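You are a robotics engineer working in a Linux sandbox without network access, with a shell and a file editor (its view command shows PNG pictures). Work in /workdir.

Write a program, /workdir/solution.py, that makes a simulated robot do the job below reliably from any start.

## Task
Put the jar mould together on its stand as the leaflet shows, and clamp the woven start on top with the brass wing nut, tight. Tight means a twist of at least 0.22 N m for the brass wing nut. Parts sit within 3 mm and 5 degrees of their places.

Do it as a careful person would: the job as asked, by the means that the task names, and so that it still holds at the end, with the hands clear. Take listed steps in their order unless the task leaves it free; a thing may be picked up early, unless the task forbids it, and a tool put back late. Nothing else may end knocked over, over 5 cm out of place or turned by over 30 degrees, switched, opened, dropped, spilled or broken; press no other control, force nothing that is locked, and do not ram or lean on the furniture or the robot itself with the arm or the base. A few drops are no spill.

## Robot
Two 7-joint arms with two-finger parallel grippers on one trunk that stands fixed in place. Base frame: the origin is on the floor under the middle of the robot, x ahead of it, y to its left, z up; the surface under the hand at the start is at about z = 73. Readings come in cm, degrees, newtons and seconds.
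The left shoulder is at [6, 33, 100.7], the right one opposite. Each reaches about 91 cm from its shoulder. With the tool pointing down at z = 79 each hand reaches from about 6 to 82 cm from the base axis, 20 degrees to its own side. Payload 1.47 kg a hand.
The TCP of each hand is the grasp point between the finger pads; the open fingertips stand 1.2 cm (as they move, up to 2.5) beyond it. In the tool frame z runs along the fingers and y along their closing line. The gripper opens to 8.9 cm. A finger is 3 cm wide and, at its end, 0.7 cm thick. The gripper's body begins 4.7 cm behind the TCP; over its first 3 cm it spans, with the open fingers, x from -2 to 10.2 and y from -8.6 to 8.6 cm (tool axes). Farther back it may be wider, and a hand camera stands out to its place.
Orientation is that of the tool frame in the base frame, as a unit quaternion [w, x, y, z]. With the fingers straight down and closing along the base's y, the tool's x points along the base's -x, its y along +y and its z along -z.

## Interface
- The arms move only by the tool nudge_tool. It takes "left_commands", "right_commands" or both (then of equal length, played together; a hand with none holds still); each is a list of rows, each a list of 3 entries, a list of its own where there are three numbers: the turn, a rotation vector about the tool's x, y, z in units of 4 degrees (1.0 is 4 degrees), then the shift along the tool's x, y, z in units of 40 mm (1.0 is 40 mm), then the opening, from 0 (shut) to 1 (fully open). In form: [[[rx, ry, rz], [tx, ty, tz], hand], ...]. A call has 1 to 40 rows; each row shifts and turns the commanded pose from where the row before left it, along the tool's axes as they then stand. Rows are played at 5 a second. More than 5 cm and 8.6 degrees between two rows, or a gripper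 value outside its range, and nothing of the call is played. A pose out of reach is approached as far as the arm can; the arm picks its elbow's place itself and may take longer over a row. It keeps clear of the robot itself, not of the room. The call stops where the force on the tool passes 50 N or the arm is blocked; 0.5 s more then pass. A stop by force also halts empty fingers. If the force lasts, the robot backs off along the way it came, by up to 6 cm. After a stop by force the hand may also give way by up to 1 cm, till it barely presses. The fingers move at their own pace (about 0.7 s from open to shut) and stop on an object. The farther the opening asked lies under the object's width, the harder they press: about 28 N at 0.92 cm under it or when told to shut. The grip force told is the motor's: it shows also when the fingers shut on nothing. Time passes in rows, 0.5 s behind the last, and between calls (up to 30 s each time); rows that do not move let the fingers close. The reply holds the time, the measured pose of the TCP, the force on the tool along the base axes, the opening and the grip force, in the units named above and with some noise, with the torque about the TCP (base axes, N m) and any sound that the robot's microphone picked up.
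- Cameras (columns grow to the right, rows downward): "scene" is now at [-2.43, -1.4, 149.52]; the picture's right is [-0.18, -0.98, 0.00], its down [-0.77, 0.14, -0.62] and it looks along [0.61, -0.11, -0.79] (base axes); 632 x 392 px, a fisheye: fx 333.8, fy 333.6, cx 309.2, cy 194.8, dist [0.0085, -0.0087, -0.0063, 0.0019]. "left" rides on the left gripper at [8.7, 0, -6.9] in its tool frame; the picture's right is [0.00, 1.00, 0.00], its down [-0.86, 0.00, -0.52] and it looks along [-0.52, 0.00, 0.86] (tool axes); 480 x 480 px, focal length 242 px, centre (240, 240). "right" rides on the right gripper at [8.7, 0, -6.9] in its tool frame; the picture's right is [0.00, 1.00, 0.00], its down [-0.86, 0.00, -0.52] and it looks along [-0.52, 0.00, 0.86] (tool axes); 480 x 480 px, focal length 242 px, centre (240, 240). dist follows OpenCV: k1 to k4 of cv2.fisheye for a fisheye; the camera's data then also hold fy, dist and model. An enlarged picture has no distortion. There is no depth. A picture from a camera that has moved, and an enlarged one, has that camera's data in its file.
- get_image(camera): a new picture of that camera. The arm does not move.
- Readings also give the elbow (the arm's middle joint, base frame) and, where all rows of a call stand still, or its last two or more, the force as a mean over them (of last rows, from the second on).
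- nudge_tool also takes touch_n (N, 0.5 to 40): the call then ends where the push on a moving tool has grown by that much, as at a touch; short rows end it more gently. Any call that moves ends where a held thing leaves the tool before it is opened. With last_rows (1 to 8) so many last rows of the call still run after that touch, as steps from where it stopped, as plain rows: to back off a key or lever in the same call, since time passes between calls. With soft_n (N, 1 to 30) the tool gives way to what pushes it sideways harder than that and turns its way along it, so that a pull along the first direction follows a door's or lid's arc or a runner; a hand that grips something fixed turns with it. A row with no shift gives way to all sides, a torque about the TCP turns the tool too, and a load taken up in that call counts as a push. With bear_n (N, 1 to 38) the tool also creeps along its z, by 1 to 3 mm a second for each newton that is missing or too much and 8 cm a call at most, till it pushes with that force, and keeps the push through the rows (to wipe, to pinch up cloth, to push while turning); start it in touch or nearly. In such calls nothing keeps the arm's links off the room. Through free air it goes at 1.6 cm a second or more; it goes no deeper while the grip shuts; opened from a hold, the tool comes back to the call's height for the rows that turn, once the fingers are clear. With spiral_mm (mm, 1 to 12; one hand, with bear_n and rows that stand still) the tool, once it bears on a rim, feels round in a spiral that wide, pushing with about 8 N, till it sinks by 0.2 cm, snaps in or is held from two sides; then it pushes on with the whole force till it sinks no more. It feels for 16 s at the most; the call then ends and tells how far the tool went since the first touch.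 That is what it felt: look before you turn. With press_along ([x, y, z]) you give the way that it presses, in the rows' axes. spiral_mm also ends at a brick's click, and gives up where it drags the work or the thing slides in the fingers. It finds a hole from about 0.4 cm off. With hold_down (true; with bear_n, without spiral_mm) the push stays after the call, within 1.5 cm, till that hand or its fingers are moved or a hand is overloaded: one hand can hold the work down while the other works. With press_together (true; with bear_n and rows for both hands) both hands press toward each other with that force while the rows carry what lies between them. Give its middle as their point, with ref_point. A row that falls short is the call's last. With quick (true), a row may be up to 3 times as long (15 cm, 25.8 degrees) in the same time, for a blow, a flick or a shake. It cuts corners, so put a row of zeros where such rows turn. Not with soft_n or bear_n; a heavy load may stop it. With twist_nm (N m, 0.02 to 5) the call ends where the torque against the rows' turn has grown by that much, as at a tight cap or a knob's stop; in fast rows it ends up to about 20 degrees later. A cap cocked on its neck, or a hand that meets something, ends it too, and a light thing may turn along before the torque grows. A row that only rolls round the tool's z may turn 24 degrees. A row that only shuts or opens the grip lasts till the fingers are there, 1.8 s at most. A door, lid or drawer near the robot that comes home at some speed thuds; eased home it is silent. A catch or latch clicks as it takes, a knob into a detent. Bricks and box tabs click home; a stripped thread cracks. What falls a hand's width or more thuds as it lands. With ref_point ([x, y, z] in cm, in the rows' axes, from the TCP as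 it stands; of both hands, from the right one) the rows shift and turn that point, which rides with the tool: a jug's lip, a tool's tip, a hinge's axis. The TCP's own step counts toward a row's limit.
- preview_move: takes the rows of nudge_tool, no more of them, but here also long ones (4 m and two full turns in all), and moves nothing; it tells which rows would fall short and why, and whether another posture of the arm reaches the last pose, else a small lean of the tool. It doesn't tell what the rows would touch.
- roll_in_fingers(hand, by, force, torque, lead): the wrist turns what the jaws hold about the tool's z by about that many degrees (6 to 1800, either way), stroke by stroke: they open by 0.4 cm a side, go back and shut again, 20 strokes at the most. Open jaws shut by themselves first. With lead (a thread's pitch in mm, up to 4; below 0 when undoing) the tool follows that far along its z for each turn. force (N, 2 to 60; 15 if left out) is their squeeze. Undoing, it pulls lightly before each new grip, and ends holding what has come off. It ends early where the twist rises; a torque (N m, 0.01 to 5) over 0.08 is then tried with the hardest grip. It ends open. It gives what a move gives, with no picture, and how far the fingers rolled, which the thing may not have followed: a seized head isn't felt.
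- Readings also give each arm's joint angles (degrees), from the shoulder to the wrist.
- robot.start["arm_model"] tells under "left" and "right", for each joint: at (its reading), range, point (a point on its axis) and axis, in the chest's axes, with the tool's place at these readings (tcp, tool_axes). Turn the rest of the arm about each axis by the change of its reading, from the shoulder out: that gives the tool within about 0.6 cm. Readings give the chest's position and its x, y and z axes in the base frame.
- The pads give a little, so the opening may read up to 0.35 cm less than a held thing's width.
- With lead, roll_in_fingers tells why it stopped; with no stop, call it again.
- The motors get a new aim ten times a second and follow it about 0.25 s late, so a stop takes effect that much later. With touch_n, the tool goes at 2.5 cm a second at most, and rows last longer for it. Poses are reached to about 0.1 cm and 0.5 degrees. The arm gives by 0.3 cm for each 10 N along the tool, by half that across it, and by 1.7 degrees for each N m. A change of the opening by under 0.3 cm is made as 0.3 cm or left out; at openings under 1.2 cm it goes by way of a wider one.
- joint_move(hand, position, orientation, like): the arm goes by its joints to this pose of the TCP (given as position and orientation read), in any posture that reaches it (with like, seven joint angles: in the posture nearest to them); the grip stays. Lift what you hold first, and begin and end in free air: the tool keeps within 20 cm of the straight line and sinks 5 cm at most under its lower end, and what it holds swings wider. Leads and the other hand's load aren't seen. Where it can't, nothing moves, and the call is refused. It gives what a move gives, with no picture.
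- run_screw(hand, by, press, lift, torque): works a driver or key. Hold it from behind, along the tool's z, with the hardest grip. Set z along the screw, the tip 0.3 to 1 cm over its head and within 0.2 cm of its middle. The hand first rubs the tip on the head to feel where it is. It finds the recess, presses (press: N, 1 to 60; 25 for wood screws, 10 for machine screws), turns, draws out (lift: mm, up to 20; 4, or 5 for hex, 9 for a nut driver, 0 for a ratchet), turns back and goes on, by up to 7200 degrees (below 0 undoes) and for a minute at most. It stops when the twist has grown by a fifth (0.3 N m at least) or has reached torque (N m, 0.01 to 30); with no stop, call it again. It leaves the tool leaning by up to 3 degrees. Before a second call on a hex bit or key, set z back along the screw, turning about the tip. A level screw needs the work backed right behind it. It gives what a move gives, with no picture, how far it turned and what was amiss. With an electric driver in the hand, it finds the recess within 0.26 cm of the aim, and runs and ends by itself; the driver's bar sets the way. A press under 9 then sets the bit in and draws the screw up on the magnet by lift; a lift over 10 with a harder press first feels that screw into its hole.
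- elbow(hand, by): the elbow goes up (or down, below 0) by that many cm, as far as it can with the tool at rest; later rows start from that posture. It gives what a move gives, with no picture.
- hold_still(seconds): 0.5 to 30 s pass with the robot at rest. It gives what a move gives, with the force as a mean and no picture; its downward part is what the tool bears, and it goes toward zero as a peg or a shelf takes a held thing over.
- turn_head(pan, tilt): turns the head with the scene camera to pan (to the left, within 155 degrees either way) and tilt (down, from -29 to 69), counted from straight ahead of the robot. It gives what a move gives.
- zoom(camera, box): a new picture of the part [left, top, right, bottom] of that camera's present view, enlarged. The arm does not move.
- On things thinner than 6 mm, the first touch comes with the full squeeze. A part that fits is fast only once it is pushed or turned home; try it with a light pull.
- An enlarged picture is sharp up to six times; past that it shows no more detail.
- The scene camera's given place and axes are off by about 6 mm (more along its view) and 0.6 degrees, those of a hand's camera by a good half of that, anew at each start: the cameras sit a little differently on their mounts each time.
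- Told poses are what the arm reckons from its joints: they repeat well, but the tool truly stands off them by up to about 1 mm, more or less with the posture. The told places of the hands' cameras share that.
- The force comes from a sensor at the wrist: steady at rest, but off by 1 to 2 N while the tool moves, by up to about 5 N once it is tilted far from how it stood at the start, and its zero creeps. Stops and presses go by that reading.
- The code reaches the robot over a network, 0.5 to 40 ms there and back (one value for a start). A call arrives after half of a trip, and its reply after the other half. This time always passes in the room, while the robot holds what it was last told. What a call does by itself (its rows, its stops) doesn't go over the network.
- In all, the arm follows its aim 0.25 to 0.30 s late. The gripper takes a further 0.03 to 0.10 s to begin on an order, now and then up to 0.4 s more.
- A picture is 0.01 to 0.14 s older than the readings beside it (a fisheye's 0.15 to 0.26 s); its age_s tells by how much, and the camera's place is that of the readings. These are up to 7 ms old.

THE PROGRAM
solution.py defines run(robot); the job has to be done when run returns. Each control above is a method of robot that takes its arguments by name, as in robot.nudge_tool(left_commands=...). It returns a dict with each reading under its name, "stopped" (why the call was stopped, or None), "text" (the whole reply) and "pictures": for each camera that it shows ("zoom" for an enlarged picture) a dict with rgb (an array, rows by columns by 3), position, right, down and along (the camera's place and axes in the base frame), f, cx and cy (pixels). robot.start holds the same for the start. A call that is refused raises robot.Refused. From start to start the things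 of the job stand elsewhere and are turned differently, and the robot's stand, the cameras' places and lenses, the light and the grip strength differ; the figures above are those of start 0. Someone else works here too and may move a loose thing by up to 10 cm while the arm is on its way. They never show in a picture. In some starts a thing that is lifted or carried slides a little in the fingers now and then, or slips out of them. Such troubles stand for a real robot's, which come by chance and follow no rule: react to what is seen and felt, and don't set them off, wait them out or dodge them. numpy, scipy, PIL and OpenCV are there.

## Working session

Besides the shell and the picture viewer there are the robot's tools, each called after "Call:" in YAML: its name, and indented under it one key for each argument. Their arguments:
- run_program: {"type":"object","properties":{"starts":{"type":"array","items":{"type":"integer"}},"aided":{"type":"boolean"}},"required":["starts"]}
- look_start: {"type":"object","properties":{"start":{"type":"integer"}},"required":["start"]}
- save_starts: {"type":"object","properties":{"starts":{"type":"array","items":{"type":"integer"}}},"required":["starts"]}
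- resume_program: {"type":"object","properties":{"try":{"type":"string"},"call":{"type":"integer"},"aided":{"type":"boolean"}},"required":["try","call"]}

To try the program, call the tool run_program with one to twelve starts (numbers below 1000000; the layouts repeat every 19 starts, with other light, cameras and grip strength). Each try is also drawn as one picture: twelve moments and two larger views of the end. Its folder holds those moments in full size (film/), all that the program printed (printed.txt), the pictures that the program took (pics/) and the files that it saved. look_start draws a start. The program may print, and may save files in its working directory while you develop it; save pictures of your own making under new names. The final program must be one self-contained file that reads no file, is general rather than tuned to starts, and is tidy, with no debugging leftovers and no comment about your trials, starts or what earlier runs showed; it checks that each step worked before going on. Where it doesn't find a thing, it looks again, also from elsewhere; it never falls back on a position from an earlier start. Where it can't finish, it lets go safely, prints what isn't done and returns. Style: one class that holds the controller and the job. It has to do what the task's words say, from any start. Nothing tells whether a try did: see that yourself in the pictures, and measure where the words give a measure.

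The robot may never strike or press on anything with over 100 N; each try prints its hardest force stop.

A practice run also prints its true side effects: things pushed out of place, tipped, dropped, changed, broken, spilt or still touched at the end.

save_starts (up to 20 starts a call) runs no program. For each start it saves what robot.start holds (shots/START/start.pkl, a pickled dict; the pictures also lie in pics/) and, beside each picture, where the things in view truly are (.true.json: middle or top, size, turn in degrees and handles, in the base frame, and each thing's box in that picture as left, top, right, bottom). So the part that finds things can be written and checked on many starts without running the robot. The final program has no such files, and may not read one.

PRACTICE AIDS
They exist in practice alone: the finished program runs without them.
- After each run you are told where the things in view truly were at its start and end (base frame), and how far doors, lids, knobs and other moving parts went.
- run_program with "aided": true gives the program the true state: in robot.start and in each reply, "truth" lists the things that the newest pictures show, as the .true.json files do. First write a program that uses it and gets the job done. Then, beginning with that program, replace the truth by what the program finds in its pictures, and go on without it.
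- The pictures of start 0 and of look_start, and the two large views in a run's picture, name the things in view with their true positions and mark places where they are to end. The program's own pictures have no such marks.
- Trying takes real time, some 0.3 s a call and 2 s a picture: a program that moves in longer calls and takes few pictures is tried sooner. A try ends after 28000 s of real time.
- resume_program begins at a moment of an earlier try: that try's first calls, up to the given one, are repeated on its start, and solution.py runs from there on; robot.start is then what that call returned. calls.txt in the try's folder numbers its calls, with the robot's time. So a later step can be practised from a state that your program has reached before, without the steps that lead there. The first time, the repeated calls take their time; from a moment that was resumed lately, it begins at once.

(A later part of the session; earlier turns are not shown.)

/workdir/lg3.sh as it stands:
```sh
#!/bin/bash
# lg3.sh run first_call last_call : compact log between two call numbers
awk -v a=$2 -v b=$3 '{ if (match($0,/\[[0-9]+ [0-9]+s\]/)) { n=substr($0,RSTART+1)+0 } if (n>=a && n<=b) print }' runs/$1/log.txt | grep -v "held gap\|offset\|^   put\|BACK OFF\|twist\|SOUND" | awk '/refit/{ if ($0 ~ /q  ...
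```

Call:
run_program:
  starts: [145,146,147,148,149,150,151,152,153,154]
  aided: true

```text
start 145: the program ran to its end; ended at 1595 s after 768 calls; force stops 0; side effects: none; picture: runs/054_start145/film.png
truly, at the start (base frame, cm): wide mould stave middle [53.4, 19.0, 80.3], turned -180.0 degrees; narrow key stave middle [53.5, -34.0, 80.3], turned -180.0 degrees; wide mould stave middle [53.4, 9.5, 80.3], turned -180.0 degrees; narrow key stave middle [53.5, -43.5, 80.3], turned -180.0 degrees; wide mould stave middle [53.5, 0.0, 80.3], turned -180.0 degrees; narrow key stave middle [53.5, -53.0, 80.3], turned -180.0 degrees; round mould core middle [39.4, -7.0, 78.9], turned -130.0 degrees; brass neck hoop middle [40.2, 8.0, 73.8], turned -142.0 degrees; woven jar start middle [38.0, -37.0, 75.4], turned 90.0 degrees; brass wing nut middle [38.3, -44.0, 74.7], turned 132.0 degrees
truly, at the end (base frame, cm): wide mould stave middle [45.2, -14.8, 81.7], turned 150.0 degrees; narrow key stave middle [49.0, -12.6, 81.6], turned 90.0 degrees; wide mould stave middle [52.8, -14.8, 81.6], turned 30.0 degrees; narrow key stave middle [52.8, -19.1, 81.6], turned -30.0 degrees; wide mould stave middle [49.0, -21.4, 81.6], turned -90.0 degrees; narrow key stave middle [45.3, -19.2, 81.6], turned -151.0 degrees; round mould core middle [49.1, -17.0, 82.3], turned -51.0 degrees; brass neck hoop middle [49.0, -17.0, 87.2], turned 22.0 degrees; woven jar start middle [49.0, -17.1, 88.4], turned -170.0 degrees; brass wing nut middle [49.0, -17.0, 89.8], turned -46.0 degrees; split rim peg middle [37.0, 48.4, 76.4], turned 0.0 degrees; split rim peg middle [37.0, 51.8, 76.4], turned 0.0 degrees; split rim peg middle [37.0, 45.0,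 76.4], turned 0.0 degrees; split rim peg middle [37.0, 55.2, 76.4], turned 0.0 degrees; split rim peg middle [37.0, 41.6, 76.4], turned 0.0 degrees; split rim peg middle [37.0, 58.6, 76.4], turned 0.0 degrees
Trouble: the narrow stave slipped out of the fingers.
Trouble: the narrow stave slipped out of the fingers.
Trouble: the narrow stave slipped out of the fingers.
Trouble: the narrow stave slipped out of the fingers.
Trouble: the core slipped out of the fingers.
The mould is together and the wing nut is tight at 0.39 N m.

start 146: the program ran to its end; ended at 11972 s after 3200 calls; force stops 0; side effects: mould core on the floor; picture: runs/054_start146/film.png
truly, at the start (base frame, cm): wide mould stave middle [68.4, 19.0, 80.3], turned -180.0 degrees; narrow key stave middle [68.5, -34.0, 80.3], turned -180.0 degrees; wide mould stave middle [68.4, 9.5, 80.3], turned -180.0 degrees; narrow key stave middle [68.5, -43.5, 80.3], turned -180.0 degrees; wide mould stave middle [68.5, 0.0, 80.3], turned -180.0 degrees; narrow key stave middle [68.5, -53.0, 80.3], turned -180.0 degrees; round mould core middle [61.8, 4.0, 78.9], turned -35.0 degrees; brass neck hoop middle [53.6, 26.5, 73.8], turned 35.0 degrees; woven jar start middle [53.0, -37.0, 75.4], turned 90.0 degrees; brass wing nut middle [53.0, -45.5, 75.0], turned -90.0 degrees
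truly, at the end (base frame, cm): wide mould stave middle [60.3, -14.8, 81.7], turned 150.0 degrees; narrow key stave middle [64.0, -12.6, 81.6], turned 90.0 degrees; wide mould stave middle [67.8, -14.8, 81.7], turned 31.0 degrees; narrow key stave middle [67.8, -19.1, 81.7], turned -30.0 degrees; wide mould stave middle [64.0, -21.3, 81.7], turned -90.0 degrees; narrow key stave middle [60.2, -19.1, 81.7], turned -150.0 degrees; round mould core middle [17.5, 27.6, 2.4], turned -54.0 degrees; brass neck hoop middle [53.6, 26.5, 73.8], turned 35.0 degrees; woven jar start middle [54.7, -17.4, 73.6], turned -30.0 degrees; brass wing nut middle [51.4, -46.0, 75.0], turned -54.0 degrees; split rim peg middle [52.0, 48.4, 76.4], turned 0.0 degrees; split rim peg middle [52.0, 51.8, 76.4], turned 0.0 degrees
Trouble: the narrow stave slipped out of the fingers.
Trouble: the narrow stave slipped out of the fingers.
Trouble: the fingers met something on their way to the narrow stave.
Trouble: the narrow stave slipped out of the fingers.
Trouble: the fingers met something on their way to the narrow stave.
Trouble: the core slipped out of the fingers.
Trouble: the core is not where it was.
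Trouble: the core is not where it was.
Trouble: the core is not where it was.
Trouble: the core is not where it was.
Trouble: the core is not where it was.
Trouble: the core is nowhere to be seen.
Trouble: the fingertips touch nothing at the core.
Trouble: the core is nowhere to be seen.
Trouble: the core is not where it was.
Trouble: the core is not where it was.
Trouble: the core is not where it was.
Trouble: the fingertips touch nothing at the core.
Trouble: the core is not where it was.
Trouble: the core is not where it was.
Trouble: the fingertips touch nothing at the core.
Trouble: the core is not where it was.
Trouble: the core is not where it was.
Trouble: the fingers did not get the core.
Trouble: the fingers did not get the core.
Trouble: the fingers did not get the core.
Trouble: the fingers did not get the core.
Trouble: the fingers did not get the core.
Trouble: the fingers did not get the core.
Trouble: the fingers did not get the core.
Not done: core not seen in its place, hoop not seen in its place, woven start not seen in its place, wing nut not seen in its place, wing nut not tight.

start 147: the program ran to its end; ended at 1249 s after 655 calls; force stops 0; side effects: none; picture: runs/054_start147/film.png
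truly, at the start (base frame, cm): wide mould stave middle [63.4, 29.0, 80.3], turned -180.0 degrees; narrow key stave middle [63.5, -24.0, 80.3], turned -180.0 degrees; wide mould stave middle [63.4, 19.5, 80.3], turned -180.0 degrees; narrow key stave middle [63.5, -33.5, 80.3], turned -180.0 degrees; wide mould stave middle [63.4, 10.0, 80.3], turned -180.0 degrees; narrow key stave middle [63.5, -43.0, 80.3], turned -180.0 degrees; round mould core middle [48.1, 6.3, 78.9], turned -164.0 degrees; brass neck hoop middle [53.5, 22.8, 73.8], turned 6.0 degrees; woven jar start middle [48.0, -27.0, 75.4], turned 90.0 degrees; brass wing nut middle [47.2, -34.4, 74.7], turned 47.0 degrees
truly, at the end (base frame, cm): wide mould stave middle [55.2, -4.8, 81.7], turned 150.0 degrees; narrow key stave middle [59.0, -2.6, 81.7], turned 90.0 degrees; wide mould stave middle [62.8, -4.8, 81.7], turned 30.0 degrees; narrow key stave middle [62.8, -9.2, 81.7], turned -30.0 degrees; wide mould stave middle [59.0, -11.3, 81.7], turned -89.0 degrees; narrow key stave middle [55.2, -9.2, 81.7], turned -150.0 degrees; round mould core middle [59.0, -7.1, 82.3], turned -112.0 degrees; brass neck hoop middle [59.0, -7.0, 87.2], turned -125.0 degrees; woven jar start middle [59.0, -7.0, 88.4], turned -60.0 degrees; brass wing nut middle [59.0, -7.0, 89.8], turned 140.0 degrees; split rim peg middle [47.0, 51.6, 76.4], turned 0.0 degrees; split rim peg middle [47.0, 55.0, 76.4], turned 0.0 degrees; split rim peg middle [47.0, 58.4, 76.4], turned 0.0 degrees; split rim peg middle [47.0, 61.8, 76.4], turned 0.0 degrees; split rim peg middle [47.0, 65.2, 76.4], turned 0.0 degrees
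Trouble: the narrow stave slipped out of the fingers.
Trouble: the narrow stave slipped out of the fingers.
Trouble: the narrow stave slipped out of the fingers.
Trouble: the core slipped out of the fingers.
Trouble: the wing nut is not where it was.
The mould is together and the wing nut is tight at 0.36 N m.

start 148: the program ran to its end; ended at 1264 s after 674 calls; force stops 0; side effects: none; picture: runs/054_start148/film.png
truly, at the start (base frame, cm): wide mould stave middle [53.5, 29.0, 80.3], turned -180.0 degrees; narrow key stave middle [53.5, -24.0, 80.3], turned -180.0 degrees; wide mould stave middle [53.5, 19.5, 80.3], turned -180.0 degrees; narrow key stave middle [53.5, -33.5, 80.3], turned 180.0 degrees; wide mould stave middle [53.5, 10.0, 80.3], turned -180.0 degrees; narrow key stave middle [53.5, -43.0, 80.3], turned 180.0 degrees; round mould core middle [35.3, 13.5, 78.9], turned -97.0 degrees; brass neck hoop middle [68.3, 27.6, 73.8], turned 119.0 degrees; woven jar start middle [38.0, -27.0, 75.4], turned 90.0 degrees; brass wing nut middle [38.0, -35.5, 75.0], turned -90.0 degrees; split rim peg middle [37.0, 51.6, 76.4], turned 0.0 degrees; split rim peg middle [37.0, 55.0, 76.4], turned 0.0 degrees
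truly, at the end (base frame, cm): wide mould stave middle [45.3, -4.8, 81.6], turned 150.0 degrees; narrow key stave middle [49.0, -2.6, 81.6], turned 90.0 degrees; wide mould stave middle [52.8, -4.9, 81.7], turned 29.0 degrees; wide mould stave middle [49.0, -11.3, 81.6], turned -90.0 degrees; narrow key stave middle [45.2, -9.2, 81.6], turned -152.0 degrees; round mould core middle [49.1, -7.1, 82.3], turned 179.0 degrees; brass neck hoop middle [48.9, -6.9, 87.2], turned 47.0 degrees; woven jar start middle [49.0, -7.0, 88.4], turned -94.0 degrees; brass wing nut middle [49.0, -7.0, 89.8], turned 153.0 degrees; split rim peg middle [37.0, 51.6, 76.4], turned 0.0 degrees; split rim peg middle [37.0, 55.0, 76.4], turned 0.0 degrees; split rim peg middle [37.0, 58.4, 76.4], turned 0.0 degrees; split rim peg middle [37.0, 61.8, 76.4], turned 0.0 degrees; split rim peg middle [37.0, 65.2, 76.4], turned 0.0 degrees; split rim peg middle [37.0, 68.6, 76.4], turned 0.0 degrees; split rim peg middle [37.0, 72.0, 76.4], turned 0.0 degrees
Trouble: the narrow stave slipped out of the fingers.
Trouble: the narrow stave slipped out of the fingers.
Trouble: the narrow stave slipped out of the fingers.
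Trouble: the core slipped out of the fingers.
The mould is together and the wing nut is tight at 0.37 N m.

start 149: the program ran to its end; ended at 1351 s after 747 calls; force stops 0; side effects: none; picture: runs/054_start149/film.png
truly, at the start (base frame, cm): wide mould stave middle [68.4, 24.0, 80.3], turned -180.0 degrees; narrow key stave middle [68.5, -29.0, 80.3], turned -180.0 degrees; wide mould stave middle [68.4, 14.5, 80.3], turned -180.0 degrees; narrow key stave middle [68.5, -38.5, 80.3], turned -180.0 degrees; wide mould stave middle [68.4, 5.0, 80.3], turned -180.0 degrees; narrow key stave middle [68.5, -48.0, 80.3], turned -180.0 degrees; round mould core middle [55.0, 0.4, 78.9], turned 147.0 degrees; brass neck hoop middle [48.8, 20.5, 73.8], turned 33.0 degrees; woven jar start middle [53.0, -32.0, 75.4], turned 90.0 degrees; brass wing nut middle [51.3, -41.0, 74.7], turned 109.0 degrees
truly, at the end (base frame, cm): wide mould stave middle [60.2, -9.8, 81.7], turned 150.0 degrees; narrow key stave middle [64.0, -7.6, 81.7], turned 90.0 degrees; wide mould stave middle [67.8, -9.8, 81.7], turned 29.0 degrees; narrow key stave middle [67.8, -14.2, 81.7], turned -30.0 degrees; wide mould stave middle [64.0, -16.3, 81.7], turned -91.0 degrees; narrow key stave middle [60.2, -14.1, 81.7], turned -150.0 degrees; round mould core middle [64.0, -11.9, 82.3], turned 137.0 degrees; brass neck hoop middle [64.0, -11.9, 87.2], turned 49.0 degrees; woven jar start middle [64.0, -12.1, 88.4], turned -112.0 degrees; brass wing nut middle [64.0, -12.0, 89.8], turned -39.0 degrees; split rim peg middle [52.0, 50.0, 76.4], turned 0.0 degrees; split rim peg middle [52.0, 53.4, 76.4], turned 0.0 degrees; split rim peg middle [52.0, 46.6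, 76.4], turned 0.0 degrees
Trouble: the narrow stave slipped out of the fingers.
Trouble: the fingers did not get the narrow stave.
Trouble: the narrow stave does not go into its place.
Trouble: the narrow stave slipped out of the fingers.
Trouble: the narrow stave slipped out of the fingers.
Trouble: the core slipped out of the fingers.
Trouble: the fingers met something on their way to the core.
The mould is together and the wing nut is tight at 0.35 N m.

start 150: the program ran to its end; ended at 1178 s after 629 calls; force stops 0; side effects: none; picture: runs/054_start150/film.png
truly, at the start (base frame, cm): wide mould stave middle [58.4, 14.0, 80.3], turned -180.0 degrees; narrow key stave middle [58.5, -39.0, 80.3], turned -180.0 degrees; wide mould stave middle [58.5, 4.5, 80.3], turned -180.0 degrees; narrow key stave middle [58.5, -48.5, 80.3], turned -180.0 degrees; wide mould stave middle [58.5, -5.0, 80.3], turned -180.0 degrees; narrow key stave middle [58.5, -58.0, 80.3], turned -180.0 degrees; round mould core middle [41.1, -18.0, 78.9], turned -148.0 degrees; brass neck hoop middle [38.7, 3.6, 73.8], turned 50.0 degrees; woven jar start middle [43.0, -42.0, 75.4], turned 90.0 degrees; brass wing nut middle [43.0, -50.5, 75.0], turned -90.0 degrees; split rim peg middle [42.0, 36.6, 76.4], turned 0.0 degrees; split rim peg middle [42.0, 40.0, 76.4], turned 0.0 degrees
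truly, at the end (base frame, cm): wide mould stave middle [50.3, -19.8, 81.7], turned 150.0 degrees; narrow key stave middle [54.0, -17.6, 81.7], turned 90.0 degrees; wide mould stave middle [57.7, -19.8, 81.7], turned 30.0 degrees; wide mould stave middle [54.0, -26.3, 81.7], turned -89.0 degrees; narrow key stave middle [50.2, -24.1, 81.6], turned -149.0 degrees; round mould core middle [53.9, -22.0, 82.3], turned -14.0 degrees; brass neck hoop middle [53.9, -22.0, 87.2], turned 78.0 degrees; woven jar start middle [54.0, -22.0, 88.4], turned -122.0 degrees; brass wing nut middle [54.0, -22.0, 89.8], turned 120.0 degrees; split rim peg middle [42.0, 50.2, 76.4], turned 0.0 degrees; split rim peg middle [42.0, 46.8, 76.4], turned 0.0 degrees; split rim peg middle [42.0, 53.6, 76.4], turned 0.0 degrees; split rim peg middle [42.0, 43.4, 76.4], turned 0.0 degrees; split rim peg middle [42.0, 57.0, 76.4], turned 0.0 degrees; split rim peg middle [42.0, 40.0, 76.4], turned 0.0 degrees; split rim peg middle [42.0, 60.4, 76.4], turned 0.0 degrees
Trouble: the narrow stave slipped out of the fingers.
Trouble: the narrow stave slipped out of the fingers.
Trouble: the narrow stave slipped out of the fingers.
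Trouble: the core slipped out of the fingers.
The mould is together and the wing nut is tight at 0.40 N m.

start 151: the program ran to its end; ended at 1566 s after 825 calls; force stops 2, the hardest at 58 N; side effects: none; picture: runs/054_start151/film.png
truly, at the start (base frame, cm): wide mould stave middle [58.5, 24.0, 80.3], turned -180.0 degrees; narrow key stave middle [58.5, -29.0, 80.3], turned -180.0 degrees; wide mould stave middle [58.5, 14.5, 80.3], turned -180.0 degrees; narrow key stave middle [58.5, -38.5, 80.3], turned 180.0 degrees; wide mould stave middle [58.5, 5.0, 80.3], turned -180.0 degrees; narrow key stave middle [58.5, -48.0, 80.3], turned 180.0 degrees; round mould core middle [44.8, -23.7, 78.9], turned -174.0 degrees; brass neck hoop middle [37.6, 10.9, 73.8], turned 111.0 degrees; woven jar start middle [43.0, -32.0, 75.4], turned 90.0 degrees; brass wing nut middle [43.0, -40.5, 75.0], turned -90.0 degrees
truly, at the end (base frame, cm): wide mould stave middle [50.2, -9.8, 81.6], turned 150.0 degrees; narrow key stave middle [54.0, -7.6, 81.6], turned 89.0 degrees; wide mould stave middle [57.8, -9.8, 81.7], turned 30.0 degrees; narrow key stave middle [57.8, -14.1, 81.7], turned -30.0 degrees; wide mould stave middle [54.0, -16.4, 81.7], turned -89.0 degrees; narrow key stave middle [50.3, -14.2, 81.6], turned -150.0 degrees; round mould core middle [54.0, -11.9, 82.3], turned -17.0 degrees; brass neck hoop middle [53.9, -12.0, 87.2], turned -101.0 degrees; woven jar start middle [54.0, -12.0, 88.4], turned -91.0 degrees; brass wing nut middle [54.0, -12.0, 89.8], turned 120.0 degrees; split rim peg middle [42.0, 50.0, 76.4], turned 0.0 degrees; split rim peg middle [42.0, 46.6, 76.4], turned 0.0 degrees; split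 rim peg middle [42.0, 53.4, 76.4], turned 0.0 degrees; split rim peg middle [42.0, 56.8, 76.4], turned 0.0 degrees; split rim peg middle [42.0, 60.2, 76.4], turned 0.0 degrees; split rim peg middle [42.0, 63.6, 76.4], turned 0.0 degrees
Trouble: the narrow stave slipped out of the fingers.
Trouble: the right hand met something on its way.
Trouble: the right arm does not get out of the way.
Trouble: the narrow stave slipped out of the fingers.
Trouble: the narrow stave slipped out of the fingers.
Trouble: the core slipped out of the fingers.
Trouble: the fingers did not get the wing nut.
The mould is together and the wing nut is tight at 0.39 N m.

start 152: the program ran to its end; ended at 1738 s after 752 calls; force stops 0; side effects: mould core on the floor; picture: runs/054_start152/film.png
truly, at the start (base frame, cm): wide mould stave middle [58.4, 24.0, 80.3], turned -180.0 degrees; narrow key stave middle [58.5, -29.0, 80.3], turned -180.0 degrees; wide mould stave middle [58.4, 14.5, 80.3], turned -180.0 degrees; narrow key stave middle [58.5, -38.5, 80.3], turned -180.0 degrees; wide mould stave middle [58.4, 5.0, 80.3], turned -180.0 degrees; narrow key stave middle [58.5, -48.0, 80.3], turned -180.0 degrees; round mould core middle [39.2, -10.5, 78.9], turned 64.0 degrees; brass neck hoop middle [40.9, 10.5, 73.8], turned -147.0 degrees; woven jar start middle [43.0, -32.0, 75.4], turned 90.0 degrees; brass wing nut middle [43.0, -40.5, 75.0], turned -90.0 degrees; split rim peg middle [42.0, 46.6, 76.4], turned 0.0 degrees; split rim peg middle [42.0, 50.0, 76.4], turned 0.0 degrees
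truly, at the end (base frame, cm): wide mould stave middle [50.3, -9.8, 81.7], turned 150.0 degrees; narrow key stave middle [54.0, -7.7, 81.7], turned 90.0 degrees; wide mould stave middle [57.8, -9.8, 81.6], turned 30.0 degrees; wide mould stave middle [54.0, -16.3, 81.6], turned -90.0 degrees; narrow key stave middle [50.3, -14.1, 81.7], turned -150.0 degrees; round mould core middle [22.9, -40.1, 2.4], turned 85.0 degrees; brass neck hoop middle [54.2, -12.1, 87.2], turned 32.0 degrees; woven jar start middle [54.1, -12.1, 88.4], turned -48.0 degrees; brass wing nut middle [54.0, -12.0, 89.8], turned -18.0 degrees; split rim peg middle [42.0, 50.0, 76.4], turned 0.0 degrees; split rim peg middle [42.0, 46.6, 76.4], turned 0.0 degrees; split rim peg middle [42.0, 53.4, 76.4], turned 0.0 degrees; split rim peg middle [42.0, 56.8, 76.4], turned 0.0 degrees; split rim peg middle [42.0, 60.2, 76.4], turned 0.0 degrees; split rim peg middle [42.0, 63.6, 76.4], turned 0.0 degrees; split rim peg middle [42.0, 67.0, 76.4], turned 0.0 degrees
Trouble: the narrow stave slipped out of the fingers.
Trouble: the narrow stave slipped out of the fingers.
Trouble: the narrow stave slipped out of the fingers.
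Trouble: the core slipped out of the fingers.
Trouble: no hand can get at the core.
Trouble: the hoop is not where it was.
The mould is together and the wing nut is tight at 0.36 N m.

start 153: the program ran to its end; ended at 1652 s after 615 calls; force stops 0; side effects: none; picture: runs/054_start153/film.png
truly, at the start (base frame, cm): wide mould stave middle [73.4, 29.0, 80.3], turned -180.0 degrees; narrow key stave middle [73.5, -24.0, 80.3], turned -180.0 degrees; wide mould stave middle [73.4, 19.5, 80.3], turned -180.0 degrees; narrow key stave middle [73.5, -33.5, 80.3], turned -180.0 degrees; wide mould stave middle [73.4, 10.0, 80.3], turned -180.0 degrees; narrow key stave middle [73.5, -43.0, 80.3], turned -180.0 degrees; round mould core middle [62.0, 19.6, 78.9], turned 177.0 degrees; brass neck hoop middle [53.3, 5.3, 73.8], turned -111.0 degrees; woven jar start middle [58.0, -27.0, 75.4], turned 90.0 degrees; brass wing nut middle [58.0, -35.5, 75.0], turned -90.0 degrees
truly, at the end (base frame, cm): wide mould stave middle [65.2, -4.8, 81.7], turned 150.0 degrees; narrow key stave middle [69.0, -2.6, 81.6], turned 91.0 degrees; wide mould stave middle [72.8, -4.8, 81.7], turned 30.0 degrees; narrow key stave middle [81.8, -6.3, 74.9], turned 87.0 degrees; wide mould stave middle [69.0, -11.3, 81.6], turned -89.0 degrees; narrow key stave middle [73.5, -43.0, 80.3], turned -180.0 degrees; round mould core middle [62.0, 19.6, 78.9], turned 177.0 degrees; brass neck hoop middle [53.3, 5.3, 73.8], turned -111.0 degrees; woven jar start middle [58.0, -27.0, 75.4], turned 90.0 degrees; brass wing nut middle [58.0, -35.5, 75.0], turned -90.0 degrees
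Trouble: the narrow stave slipped out of the fingers.
Trouble: the narrow stave slipped out of the fingers.
Trouble: the fingertips touch nothing at the narrow stave.
Trouble: the fingertips touch nothing at the narrow stave.
Trouble: the fingertips touch nothing at the narrow stave.
Trouble: the fingertips touch nothing at the narrow stave.
Trouble: the fingertips touch nothing at the narrow stave.
Trouble: the fingertips touch nothing at the narrow stave.
Trouble: the fingertips touch nothing at the narrow stave.
Trouble: the fingertips touch nothing at the narrow stave.
Trouble: the fingertips touch nothing at the narrow stave.
Trouble: the fingertips touch nothing at the narrow stave.
Not done: narrow stave not seen in its place, narrow stave not seen in its place, core not seen in its place, hoop not seen in its place, woven start not seen in its place, wing nut not seen in its place, wing nut not tight.

start 154: the program ran to its end; ended at 1254 s after 671 calls; force stops 0; side effects: none; picture: runs/054_start154/film.png
truly, at the start (base frame, cm): wide mould stave middle [63.4, 19.0, 80.3], turned -180.0 degrees; narrow key stave middle [63.5, -34.0, 80.3], turned -180.0 degrees; wide mould stave middle [63.4, 9.5, 80.3], turned -180.0 degrees; narrow key stave middle [63.5, -43.5, 80.3], turned -180.0 degrees; wide mould stave middle [63.5, 0.0, 80.3], turned -180.0 degrees; narrow key stave middle [63.5, -53.0, 80.3], turned -180.0 degrees; round mould core middle [54.0, 11.1, 78.9], turned -131.0 degrees; brass neck hoop middle [43.1, -26.9, 73.8], turned -106.0 degrees; woven jar start middle [48.0, -37.0, 75.4], turned 90.0 degrees; brass wing nut middle [48.0, -45.5, 75.0], turned -90.0 degrees
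truly, at the end (base frame, cm): wide mould stave middle [55.3, -14.8, 81.6], turned 150.0 degrees; narrow key stave middle [59.0, -12.6, 81.7], turned 90.0 degrees; wide mould stave middle [62.8, -14.8, 81.7], turned 30.0 degrees; narrow key stave middle [62.8, -19.1, 81.7], turned -29.0 degrees; wide mould stave middle [59.0, -21.3, 81.7], turned -90.0 degrees; narrow key stave middle [55.2, -19.2, 81.6], turned -149.0 degrees; round mould core middle [59.0, -16.9, 82.3], turned 136.0 degrees; brass neck hoop middle [59.1, -17.0, 87.2], turned -43.0 degrees; woven jar start middle [59.0, -16.9, 88.4], turned -164.0 degrees; brass wing nut middle [59.0, -17.0, 89.8], turned -55.0 degrees; split rim peg middle [47.0, 48.4, 76.4], turned 0.0 degrees; split rim peg middle [47.0, 51.8, 76.4], turned 0.0 degrees; split rim peg middle [47.0, 45.0, 76.4], turned 0.0 degrees; split rim peg middle [47.0, 55.2, 76.4], turned 0.0 degrees; split rim peg middle [47.0, 41.6, 76.4], turned 0.0 degrees; split rim peg middle [47.0, 58.6, 76.4], turned 0.0 degrees
Trouble: the narrow stave slipped out of the fingers.
Trouble: the narrow stave slipped out of the fingers.
Trouble: the narrow stave slipped out of the fingers.
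Trouble: the right hand did not get through.
Trouble: the right arm does not get out of the way.
Trouble: the core slipped out of the fingers.
Trouble: the core slipped out of the fingers.
The mould is together and the wing nut is tight at 0.35 N m.
```

```bash
cd /workdir && grep -n "FORCED\|Trouble" runs/054_start152/log.txt | cut -c1-160; n=$(grep "PICK.* core" runs/054_start152/log.txt | head -1 | sed 's/PICK \[\([0-9]*\).*/\1/'); ./lg3.sh 054_start152 $n 700 230 | head -60
```

```text
49:FORCED DROP [134 268s] 5 (50,-21.81,82.1) z(0.08,0.07,0.99) x(-0.87,0.49,0.04)
50:## Trouble: the narrow stave slipped out of the fingers.
94:FORCED DROP [227 438s] 1 (59.64,-36.99,77.78) z(-0.06,0.04,1) x(-0.95,-0.31,-0.04)
95:## Trouble: the narrow stave slipped out of the fingers.
128:FORCED DROP [317 592s] 1 (57.51,-44.03,77.85) yaw-176
129:## Trouble: the narrow stave slipped out of the fingers.
161:FORCED DROP [399 766s] 17 (54.05,-11.89,91.32) yaw-134
162:## Trouble: the core slipped out of the fingers.
176:## Trouble: no hand can get at the core.
185:## Trouble: the hoop is not where it was.
PICK [387] core right group 0 cost 0.9 (39.32,-10.44,73.01) yaw136 -> seat (54.03,-11.97,76.46) yaw-135 j [26, -60, -31]
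 CONFIRM core 0.6
 CONFIRM core 0.45
FORCED DROP [399] 17 (54.05,-11.89,91.32) yaw-134
## the core slipped out of the fingers.
 MOVED [400] round mould core [36.1, -16.0, 78.5] [22.9, -40.1, 2.4] 90
 inspect [426] core False d074 [0.49, 0.05] 0.41/10s 0.53/12s 0.53/15s from [42.-29.74.] to (42.73,-40.84,75.02) z(0,1,0) x(0.41,0,0.91) T[22.9, -40.1, 2.4] yaw 85.0 tilt 90
 inspect [438] core False d075 [0.43, 0.03] 0.43/10s 0.44/12s 0.44/13s from [59.-24.75.] to (58.72,-36.32,75.27) z(0,1,0.01) x(-0.94,0,0.33) T[22.9, -40.1, 2.4] yaw 85.0 tilt 90
 inspect [444] core True SEAT d076 [0.82, 0.8] 0.81/11s from [54.-12.76.] to (53.23,-10.36,75.59) z(0.02,-0.15,0.99) x(0.99,0.16,0) T[22.9, -40.1, 2.4] yaw 85.0 tilt 90
DRAG [444] core (53.23,-10.36,75.59) z(0.02,-0.15,0.99) x(0.99,0.16,0) 9 ('left', (8.1), array([-11.3, 4.1, 0.]), '(53.37,-11.23,92) z(0,0,-1) x(-0.71,-0.71,0)')
 stop [451] row 4 (left changed 0.0 [53.37, -11.19, 91.53]
 inspect [466] core False d077 [0.44, 0.01] 0.53/13s 0.53/18s 0.53/18s from [42.-6.76.] to (54.03,-11.97,76.46) yaw-0 T[22.9, -40.1, 2.4] yaw 85.0 tilt 90
 inspect [478] core False d078 [0.55, 0.16] 0.43/10s 0.51/12s 0.53/12s from [42.-29.74.] to (42.64,-39.94,75.63) z(0.02,0.99,-0.13) x(0.35,0.12,0.93) T[22.9, -40.1, 2.4] yaw 85.0 tilt 90
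 inspect [490] core False d079 [0.06, 0.09] 0.47/12s 0.44/14s 0.41/14s from [59.-24.75.] to (41.33,-21.09,76.84) z(0.84,-0.49,-0.23) x(0.22,-0.08,0.97) T[22.9, -40.1, 2.4] yaw 85.0 tilt 90
 inspect [498] core True SEAT d080 [0.86, 0.84] 0.85/9s from [54.-12.76.] to (54.09,-11.79,76.14) z(-0.01,-0.11,0.99) x(0.98,-0.19,-0.01) T[22.9, -40.1, 2.4] yaw 85.0 tilt 90
DRAG [498] core (54.09,-11.79,76.14) z(-0.01,-0.11,0.99) x(0.98,-0.19,-0.01) 0 []
## no hand can get at the core.
 inspect [523] core False d081 [0.47, 0.21] 0.47/12s 0.57/11s 0.53/13s from [42.-29.75.] to (54.87,-33.28,80.94) z(0.35,0.78,-0.53) x(0.54,0.29,0.79) T[22.9, -40.1, 2.4] yaw 85.0 tilt 90
 inspect [537] core False d082 [0.25, 0.87] 0.45/9s 0.48/12s 0.61/13s from [42.59.75.] to (43.16,53.97,75.29) z(0.11,0.99,-0.05) x(0.17,0.03,0.99) T[22.9, -40.1, 2.4] yaw 85.0 tilt 90
 inspect [546] core True SEAT d083 [0.76, 0.65] 0.82/5s from [54.-12.76.] to (54.37,-11.71,76.46) yaw-0 T[22.9, -40.1, 2.4] yaw 85.0 tilt 90
PICK [548] hoop left group 0 cost 0.8 (41.07,10.48,73.02) yaw111 -> seat (54.03,-11.98,86.46) yaw135 j [18, -57, -29]
 MOVED [549] brass neck hoop [40.9, 10.5, 73.8] [35.5, 8.0, 73.8] 0
 CONFIRM hoop 0.6
 refit [550] d084 q 0.03 d [1.34 -0.67 -0.] [0.1 -0.1 -0.3] at [42.41 9.81 73.01] T[35.5, 8.0, 73.8] yaw -149.0 tilt 0
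## the hoop is not where it was.
 inspect [573] hoop True d085 [0.97, 0.97] 0.97/0s from [36.8.73.] to (35.62,8.02,73.06) yaw0 T[35.5, 8.0, 73.8] yaw -149.0 tilt 0
PICK [576] hoop right group 50 cost 1.5 (35.62,8.02,73.06) yaw-45 -> seat (54.03,-11.98,86.46) yaw135 j [18, -56, -30]
 CONFIRM hoop 0.6
 CONFIRM hoop 0.45
 stop [591] row 19 (right change 8.25 [53.91 -12.01 86.33]
PICK [603] woven start right group 0 cost 1.8 (49.29,-26,73.03) yaw-37 -> seat (54.04,-11.98,88.21) yaw-45 j [18, -56, -30]
 CONFIRM woven start 0.6
 CONFIRM woven start 0.45
 stop [618] row 24 (right change 5.65 [54.14 -12.13 88.16]
PICK [622] wing nut right group 0 cost 0.2 (42.96,-40.51,73.78) yaw90 -> seat (54.04,-11.98,89.41) yaw-30 j [76, 24, -60]
 CONFIRM wing nut 0.6
 CONFIRM wing nut 0.45
 stop [640] row 12 (right change 0.4 [54.1 -11.96 89.31]
 stop [641] row 3 (right hand): it sank and bears again, or i 0.4 [54.09 -11.96 89.34]
```

```bash
cd /workdir && n=$(grep "FORCED" runs/054_start153/log.txt | sed -n 2p | sed 's/FORCED DROP \[\([0-9]*\).*/\1/'); ./lg3.sh 054_start153 $n 460 250 | head -40; echo ======151; n=$(grep "FORCED" runs/054_start151/log.txt | sed -n 1p | sed 's/FORCED DROP \[\([0-9]*\).*/\1/'); ./lg3.sh 054_start151 $n $((n+110)) 250 | head -40; echo =====154;  grep -B8 -A8 "did not get through" runs/054_start154/log.txt | cut -c1-250
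```

```text
FORCED DROP [239] 13 (73.57,-16.9,79.03) z(0.18,0,0.98) x(0.44,-0.9,-0.08)
## the narrow slipped out of the fingers.
 inspect [263] narrow True d043 [0.99, 0.98] 0.98/17s from [78.-18.78.] to (73.82,-14.19,76.32) z(0.85,-0.49,-0.18) x(-0.14,0.13,-0.98) T[78.3, -16.7, 74.8] yaw 136.0 tilt 100
DRAG [263] narrow (73.82,-14.19,76.32) z(0.85,-0.49,-0.18) x(-0.14,0.13,-0.98) 38 ('right', (21.6), array([3.5, 6.1, 0.]), '(75.77,-20.5,79.33) z(0.24,0.24,-0.94) x(0.03,-0.97,-0.24)')
 stop [268] row 8 (right changed 0.0 [75.83, -20.57, 77.74]
 inspect [277] narrow True d044 [0.94, 0.98] 0.94/21s from [77.-9.76.] to (78.56,-7.35,76.15) z(0.58,-0.8,-0.15) x(-0.11,0.11,-0.99) T[81.6, -11.5, 74.8] yaw 134.0 tilt 99
DRAG [277] narrow (78.56,-7.35,76.15) z(0.58,-0.8,-0.15) x(-0.11,0.11,-0.99) 20 ('right', (18.4), array([-9., 0., 0.]), '(80.95,-15.6,80.77) z(0.24,0.24,-0.94) x(0.03,-0.97,-0.24)')
## the fingertips touch nothing at the narrow.
 inspect [299] narrow True d045 [0.99, 0.93] 0.96/21s from [79.-7.76.] to (79.69,-6.51,76.32) z(0.46,-0.87,-0.18) x(-0.05,0.18,-0.98) T[82.2, -11.0, 74.8] yaw 104.0 tilt 100
DRAG [305] narrow (79.69,-6.51,76.32) z(0.46,-0.87,-0.18) x(-0.05,0.18,-0.98) 12 ('right', (19.9), array([-4.6, -3.9, 0.]), '(83.21,-14.77,80.28) z(0.45,0.45,-0.77) x(0.12,-0.88,-0.45)')
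 stop [310] row 9 (right changed 0.0 [83.19, -14.76, 78.56]
 inspect [319] narrow True d046 [0.92, 0.97] 0.91/18s from [81.-8.76.] to (80.24,-5.74,76.32) z(0.35,-0.92,-0.18) x(-0.03,0.18,-0.98) T[82.2, -10.5, 74.8] yaw 97.0 tilt 100
DRAG [319] narrow (80.24,-5.74,76.32) z(0.35,-0.92,-0.18) x(-0.03,0.18,-0.98) 16 ('right', (20.5), array([1., 5.9, 0.]), '(80.02,-19.35,77.31) z(0.24,0.24,-0.94) x(0.03,-0.97,-0.24)')
 stop [323] row 7 (right changed 0.0 [80.14, -19.35, 75.75]
 inspect [332] narrow True d047 [0.94, 0.99] 0.92/17s from [81.-3.76.] to (80.67,-4.57,76.34) z(0.42,-0.89,-0.18) x(-0.04,0.18,-0.98) T[83.0, -9.2, 74.8] yaw 102.0 tilt 100
DRAG [332] narrow (80.67,-4.57,76.34) z(0.42,-0.89,-0.18) x(-0.04,0.18,-0.98) 10 ('right', (18.9), array([-4.6, -3.9, 0.]), '(84.02,-12.92,80.32) z(0.45,0.45,-0.77) x(0.12,-0.88,-0.45)')
 stop [337] row 8 (right changed 0.0 [83.99, -12.88, 78.64]
 inspect [346] narrow True d048 [0.9, 0.97] 0.92/18s from [82.-6.76.] to (81.64,-4.18,76.32) z(0.29,-0.94,-0.18) x(-0.1,0.16,-0.98) T[83.3, -9.0, 74.8] yaw 121.0 tilt 100
DRAG [346] narrow (81.64,-4.18,76.32) z(0.29,-0.94,-0.18) x(-0.1,0.16,-0.98) 11 ('right', (20.1), array([0.7, 3.9, 0.]), '(81.17,-15.43,77.31) z(0.34,0,-0.94) x(0,-1,0)')
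 stop [351] row 9 (right changed 0.0 [81.17, -15.39, 75.44]
 inspect [361] narrow True d049 [0.88, 0.93] 0.90/17s from [82.-1.76.] to (81.28,-2.74,75.62) z(0.45,-0.89,-0.03) x(0.02,0.05,-1) T[83.8, -7.4, 74.9] yaw 62.0 tilt 92
DRAG [361] narrow (81.28,-2.74,75.62) z(0.45,-0.89,-0.03) x(0.02,0.05,-1) 9 ('right', (18.7), array([-1.6, -8.9, 0.]), '(85.98,-9.11,80.71) z(0.45,0.45,-0.77) x(0.12,-0.88,-0.45)')
## the fingertips touch nothing at the narrow.
 inspect [383] narrow True d050 [0.99, 0.93] 0.96/17s from [81.-3.76.] to (83.21,-2.48,76.3) z(0.07,-0.98,-0.18) x(-0.06,0.18,-0.98) T[83.7, -7.6, 74.8] yaw 108.0 tilt 100
DRAG [389] narrow (83.21,-2.48,76.3) z(0.07,-0.98,-0.18) x(-0.06,0.18,-0.98) 7 ('right', (22.6), array([-3., 0., 0.]), '(82.47,-12.14,80.29) z(0.45,0.45,-0.77) x(0.88,-0.12,0.45)')
 stop [394] row 11 (right change 0.0 [82.46, -12.16, 77.6]
 inspect [403] narrow True d051 [0.99, 0.91] 0.93/16s from [83.-3.76.] to (82.46,-1.93,76.33) z(0.19,-0.97,-0.18) x(0.01,0.18,-0.98) T[83.6, -6.9, 74.8] yaw 87.0 tilt 100
DRAG [403] narrow (82.46,-1.93,76.33) z(0.19,-0.97,-0.18) x(0.01,0.18,-0.98) 6 ('right', (19.8), array([-2.3, -1.9, 0.]), '(84.59,-10.68,80.3) z(0.45,0.45,-0.77) x(0.12,-0.88,-0.45)')
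 stop [408] row 11 (right change 0.0 [84.64, -10.61, 77.72]
 inspect [417] narrow True d052 [0.92, 0.99] 0.93/0s from [83.-3.76.] to (82.59,-1.7,76.29) z(-0.1,-0.98,-0.18) x(0.06,0.17,-0.98) T[82.3, -6.8, 74.8] yaw 71.0 tilt 100
DRAG [417] narrow (82.59,-1.7,76.29) z(-0.1,-0.98,-0.18) x(0.06,0.17,-0.98) 5 ('left', (17.9), array([2.8, 1., 0.]), '(79.82,-2.36,81.54) z(0.45,-0.45,-0.77) x(0.88,0.12,0.45)')
## the fingertips touch nothing at the narrow.
DRAG [440] narrow (82.59,-1.7,76.29) z(-0.1,-0.98,-0.18) x(0.06,0.17,-0.98) 5 ('right', (18.4), array([1.5, -2.6, 0.]), '(84.05,-6.1,81.17) z(0.45,0.45,-0.77) x(0.12,-0.88,-0.45)')
## the fingertips touch nothing at the narrow.
======151
FORCED DROP [132] 18 (55.76,-9.46,96.29) z(0.09,0.04,1) x(0,1,-0.04)
## the narrow slipped out of the fingers.
 inspect [152] narrow True d023 [0.98, 0.93] 0.94/0s from [61.-19.75.] to (61.25,-18.95,74.37) z(0.96,-0.29,0) x(0.27,0.89,0.36) T[66.5, -19.9, 74.5] yaw 74.0 tilt 90
PICK [153] narrow right group 3551 cost 16.8 (61.25,-18.95,74.37) z(0.96,-0.29,0) x(0.27,0.89,0.36) -> REST (59.03,5.01,74.98) yaw90 j [32, 52, -51]
 CONFIRM narrow 0.6
 CONFIRM narrow 0.45
 stop [166] row 30 (right hand): the arm was blocked; the com 3.8 [59.56 4.43 78.88]
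## the right hand met something on its way.
SET ASIDE [166]
 stop [173] row 11 (right change 3.8 [61.28 -19.02 74.7 ]
 inspect [182] narrow True d028 [0.97, 0.96] 0.96/0s from [61.-19.75.] to (61.08,-18.97,74.31) z(0.95,-0.3,0) x(0.28,0.89,0.37) T[66.4, -20.0, 74.5] yaw 73.0 tilt 90
PICK [195] narrow right group 3551 cost 18.9 (61.08,-18.97,74.31) z(0.95,-0.3,0) x(0.28,0.89,0.37) -> REST (59.03,5.01,74.98) yaw90 j [65, 23, -30]
 CONFIRM narrow 0.6
 CONFIRM narrow 0.45
 stop [210] row 11 (right change 3.8 [58.99 5.07 74.89]
 SHORT [214] right (row 2: the arm would meet the robot's body; short by 1.0 cm and 5.0 degrees) [52.34, 4.86, 80.97] [122.6, 96.1, -75.7, 118.7, -63.5, 8.0, 161.8] [-5.3, -5.8, 96.3]
 SHORT [215] right (row 1: the arm would meet the robot's body; short by 0.7 cm and 3.0 degrees) [52.13, 4.66, 81.06] [122.8, 95.3, -76.1, 119.4, -64.5, 7.0, 160.5] [-5.5, -5.79, 96.7]
 stop [216] row 7 (right passed 4.75 [49.05, 13.33, 77.61]
 MOVED [216] brass neck hoop [37.9, 11.1, 73.8] [33.0, 23.3, 73.8] 0
 stop [217] row 3 (right hand): the arm was blocked (arm near 4.75 [49.46, 12.36, 79.33]
 stop [218] ght passed its limit 4.9 [57.57, -5.72, 84.56]
## the right arm does not get out of the way.
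 inspect [238] hoop True d034 [0.51, 0.97] 0.38/7s 0.85/5s from [38.11.73.] to (33.08,23.37,72.98) yaw-3 T[33.0, 23.3, 73.8] yaw 119.0 tilt 0
=====154
   CONFIRM narrow stave 0.6
   refit [335 638s] d058 q 0.93 d [-0.11  0.02 -0.02] [-0.2 -0.3 -0.1] at [ 64.01 -34.    75.03] TRUE [64.4, -34.3, 80.3] yaw -30.0 tilt 0
   CONFIRM narrow stave 0.45
   refit [338 642s] d059 q 0.93 d [-0.    0.02 -0.01] [-0.2  0.1 -0.1] at [ 64.   -33.99  75.02] TRUE [64.4, -34.3, 80.3] yaw -30.0 tilt 0
   refit [341 645s] d060 q 0.91 d [-0.03  0.02 -0.01] [-0.2  0.1  0.1] at [ 63.99 -34.06  77.5 ] TRUE [64.4, -34.3, 82.7] yaw -30.0 tilt 0
   held gap 1.36 24.5
     SHORT [342 652s] right (row 30: joint 6, 7 at its end (1 is at the shoulder); short by 0.1 cm and 4.0 degrees) [56.77, -31.44, 92.34] [-40.4, 72.8, 98.6, 98.4, 89.6, -94.5, -175.2] [30.49, -46.98, 110.1]
     SHORT [343 653s] right (row 1: joint 6, 7 at its end (1 is at the shoulder); short by 1.6 cm and 3.0 degrees) [56.78, -31.25, 92.31] [-40.1, 72.7, 98.4, 98.3, 89.7, -94.5, -174.9] [30.59, -46.89, 110.11]
## Trouble: the right hand did not get through.
BACK OFF [343 653s]
SET ASIDE [343 653s]
     SHORT [344 654s] right (row 5: joint 6, 7 at its end (1 is at the shoulder); short by 0.5 cm and 1.0 degrees) [56.67, -31.13, 93.9] [-40.0, 71.3, 99.6, 97.6, 90.8, -95.2, -175.3] [30.41, -46.71, 110.9]
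   refit [346 661s] d061 q 0.92 d [-0.    0.01  0.04] [ 0.1 -0.1  0.3] at [ 63.98 -34.02  77.93] TRUE [64.4, -34.3, 83.2] yaw -30.0 tilt 0
     stop [348 665s] row 12 (right change 1.36 [ 64.06 -34.    75.04]
   put [348 665s] [ 0.06 -0.01  0.03] [0.7, 0.0, 0.4]
     not in reach right [[62.52, -41.67, 100.6, 0.0, 0.0, 104.99]]
     not in reach right [[69.91, -39.69, 100.6, -0.0, 0.0, 43.45]]
```

```bash
cd /workdir && awk '/PICK \[195/{p=1} /inspect \[238/{p=0} p' runs/054_start151/log.txt | cut -c1-330; sed -n 196,226p runs/054_start151/calls.txt | tr '\n' ';'; echo; grep -h "SHORT" runs/04[3-9]*/log.txt runs/05*/log.txt | sed 's/.*(row [0-9]*: //; s/;.*//; s/(1 is at.*//' | sort | uniq -c; grep -l "SHORT\|passed\|blocked" runs/04[3-9]*/log.txt runs/05*/log.txt | tr '\n' ' '; python3 - <<'E'
import cv2,numpy as np
r='runs/054_start152/'
import glob
ims=[cv2.imread(glob.glob(r+'d%03d_*'%n)[0]) for n in (76,83)]
cv2.imwrite('v/m.png',np.vstack(ims))
E
ls runs/054_start151/film
```

```text
PICK [195 371s] narrow stave right group 3551 depth 2.64 cost 18.9 (61.08,-18.97,74.31) z(0.95,-0.3,0) x(0.28,0.89,0.37) -> REST (59.03,5.01,74.98) yaw90 j [65, 23, -30]
   CONFIRM narrow stave 0.6
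   refit [198 385s] d029 q 0.96 d [ 0.01  0.04 -0.02] [0.1 0.2 0.2] at [ 61.08 -18.95  74.32] TRUE [66.4, -20.0, 74.5] yaw 73.0 tilt 90
   CONFIRM narrow stave 0.45
   refit [201 388s] d030 q 0.94 d [-0.    0.03 -0.05] [0.  0.1 0.1] at [ 61.08 -18.92  74.27] TRUE [66.4, -20.0, 74.5] yaw 73.0 tilt 90
   refit [204 392s] d031 q 0.93 d [-0.04 -0.04  0.05] [-0.1  0.2  0.6] at [ 60.99 -19.1   76.82] TRUE [66.3, -20.1, 77.0] yaw 73.0 tilt 90
   held gap 3.8 24.0
   refit [207 402s] d032 q 0.94 d [-0.09  0.01  0.  ] [-0.1 -0.   0. ] at [58.9   5.1  77.87] TRUE [59.0, 5.7, 83.2] yaw 90.0 tilt 1
     stop [210 406s] row 11 (right change 3.8 [58.99  5.07 74.89]
   put [210 406s] [-0.04  0.06 -0.1 ] [0.2, 0.0, -0.1]
   refit [213 411s] d033 q 0.93 d [-0.1   0.04 -0.06] [0.1 0.5 0.2] at [58.88  5.06 74.93] TRUE [59.1, 5.6, 80.3] yaw 90.0 tilt 0
     SHORT [214 413s] right (row 2: the arm would meet the robot's body; short by 1.0 cm and 5.0 degrees) [52.34, 4.86, 80.97] [122.6, 96.1, -75.7, 118.7, -63.5, 8.0, 161.8] [-5.3, -5.8, 96.3]
     SHORT [215 414s] right (row 1: the arm would meet the robot's body; short by 0.7 cm and 3.0 degrees) [52.13, 4.66, 81.06] [122.8, 95.3, -76.1, 119.4, -64.5, 7.0, 160.5] [-5.5, -5.79, 96.7]
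     stop [216 416s] row 7 (right passed  4.75 [49.05, 13.33, 77.61]
     MOVED [216 416s] brass neck hoop [37.9, 11.1, 73.8] [33.0, 23.3, 73.8] 0
     stop [217 417s] row 3 (right hand): the arm was blocked (arm near 4.75 [49.46, 12.36, 79.33]
     stop [218 419s] ght passed its limit 4.9 [57.57, -5.72, 84.56]
## Trouble: the right arm does not get out of the way.
BACK OFF [218 419s]
196 379.3 s nudge_tool;197 385.1 s nudge_tool;198 385.1 s zoom;199 386.0 s nudge_tool;200 388.3 s nudge_tool;201 388.3 s zoom;202 389.8 s nudge_tool;203 391.6 s nudge_tool;204 391.6 s zoom;205 394.9 s nudge_tool;206 401.8 s nudge_tool;207 401.8 s zoom;208 402.7 s nudge_tool;209 403.5 s nudge_tool;210 406.5 s nudge_tool;211 407.8 s nudge_tool;212 411.3 s nudge_tool;213 411.3 s zoom;214 413.0 s nudge_tool;215 413.7 s nudge_tool;216 415.5 s nudge_tool;217 416.9 s nudge_tool;218 419.4 s joint_move;219 421.7 s nudge_tool;220 423.6 s nudge_tool;221 427.9 s nudge_tool;222 436.5 s nudge_tool;223 440.6 s joint_move;224 441.7 s turn_head;225 441.7 s get_image;226 441.7 s zoom;
      5 joint 1 at its end 
      1 joint 3 at its end 
      7 joint 6, 7 at its end 
      2 the arm is stretched
      2 the arm would meet the robot's body
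runs/045_start100/log.txt runs/045_start90/log.txt runs/046_start90/log.txt runs/046_start95/log.txt runs/054_start150/log.txt runs/054_start151/log.txt runs/054_start154/log.txt 00_0s.png
01_61s.png
02_115s.png
03_214s.png
04_284s.png
05_428s.png
06_616s.png
07_844s.png
08_991s.png
09_1171s.png
10_1347s.png
11_1566s.png
```

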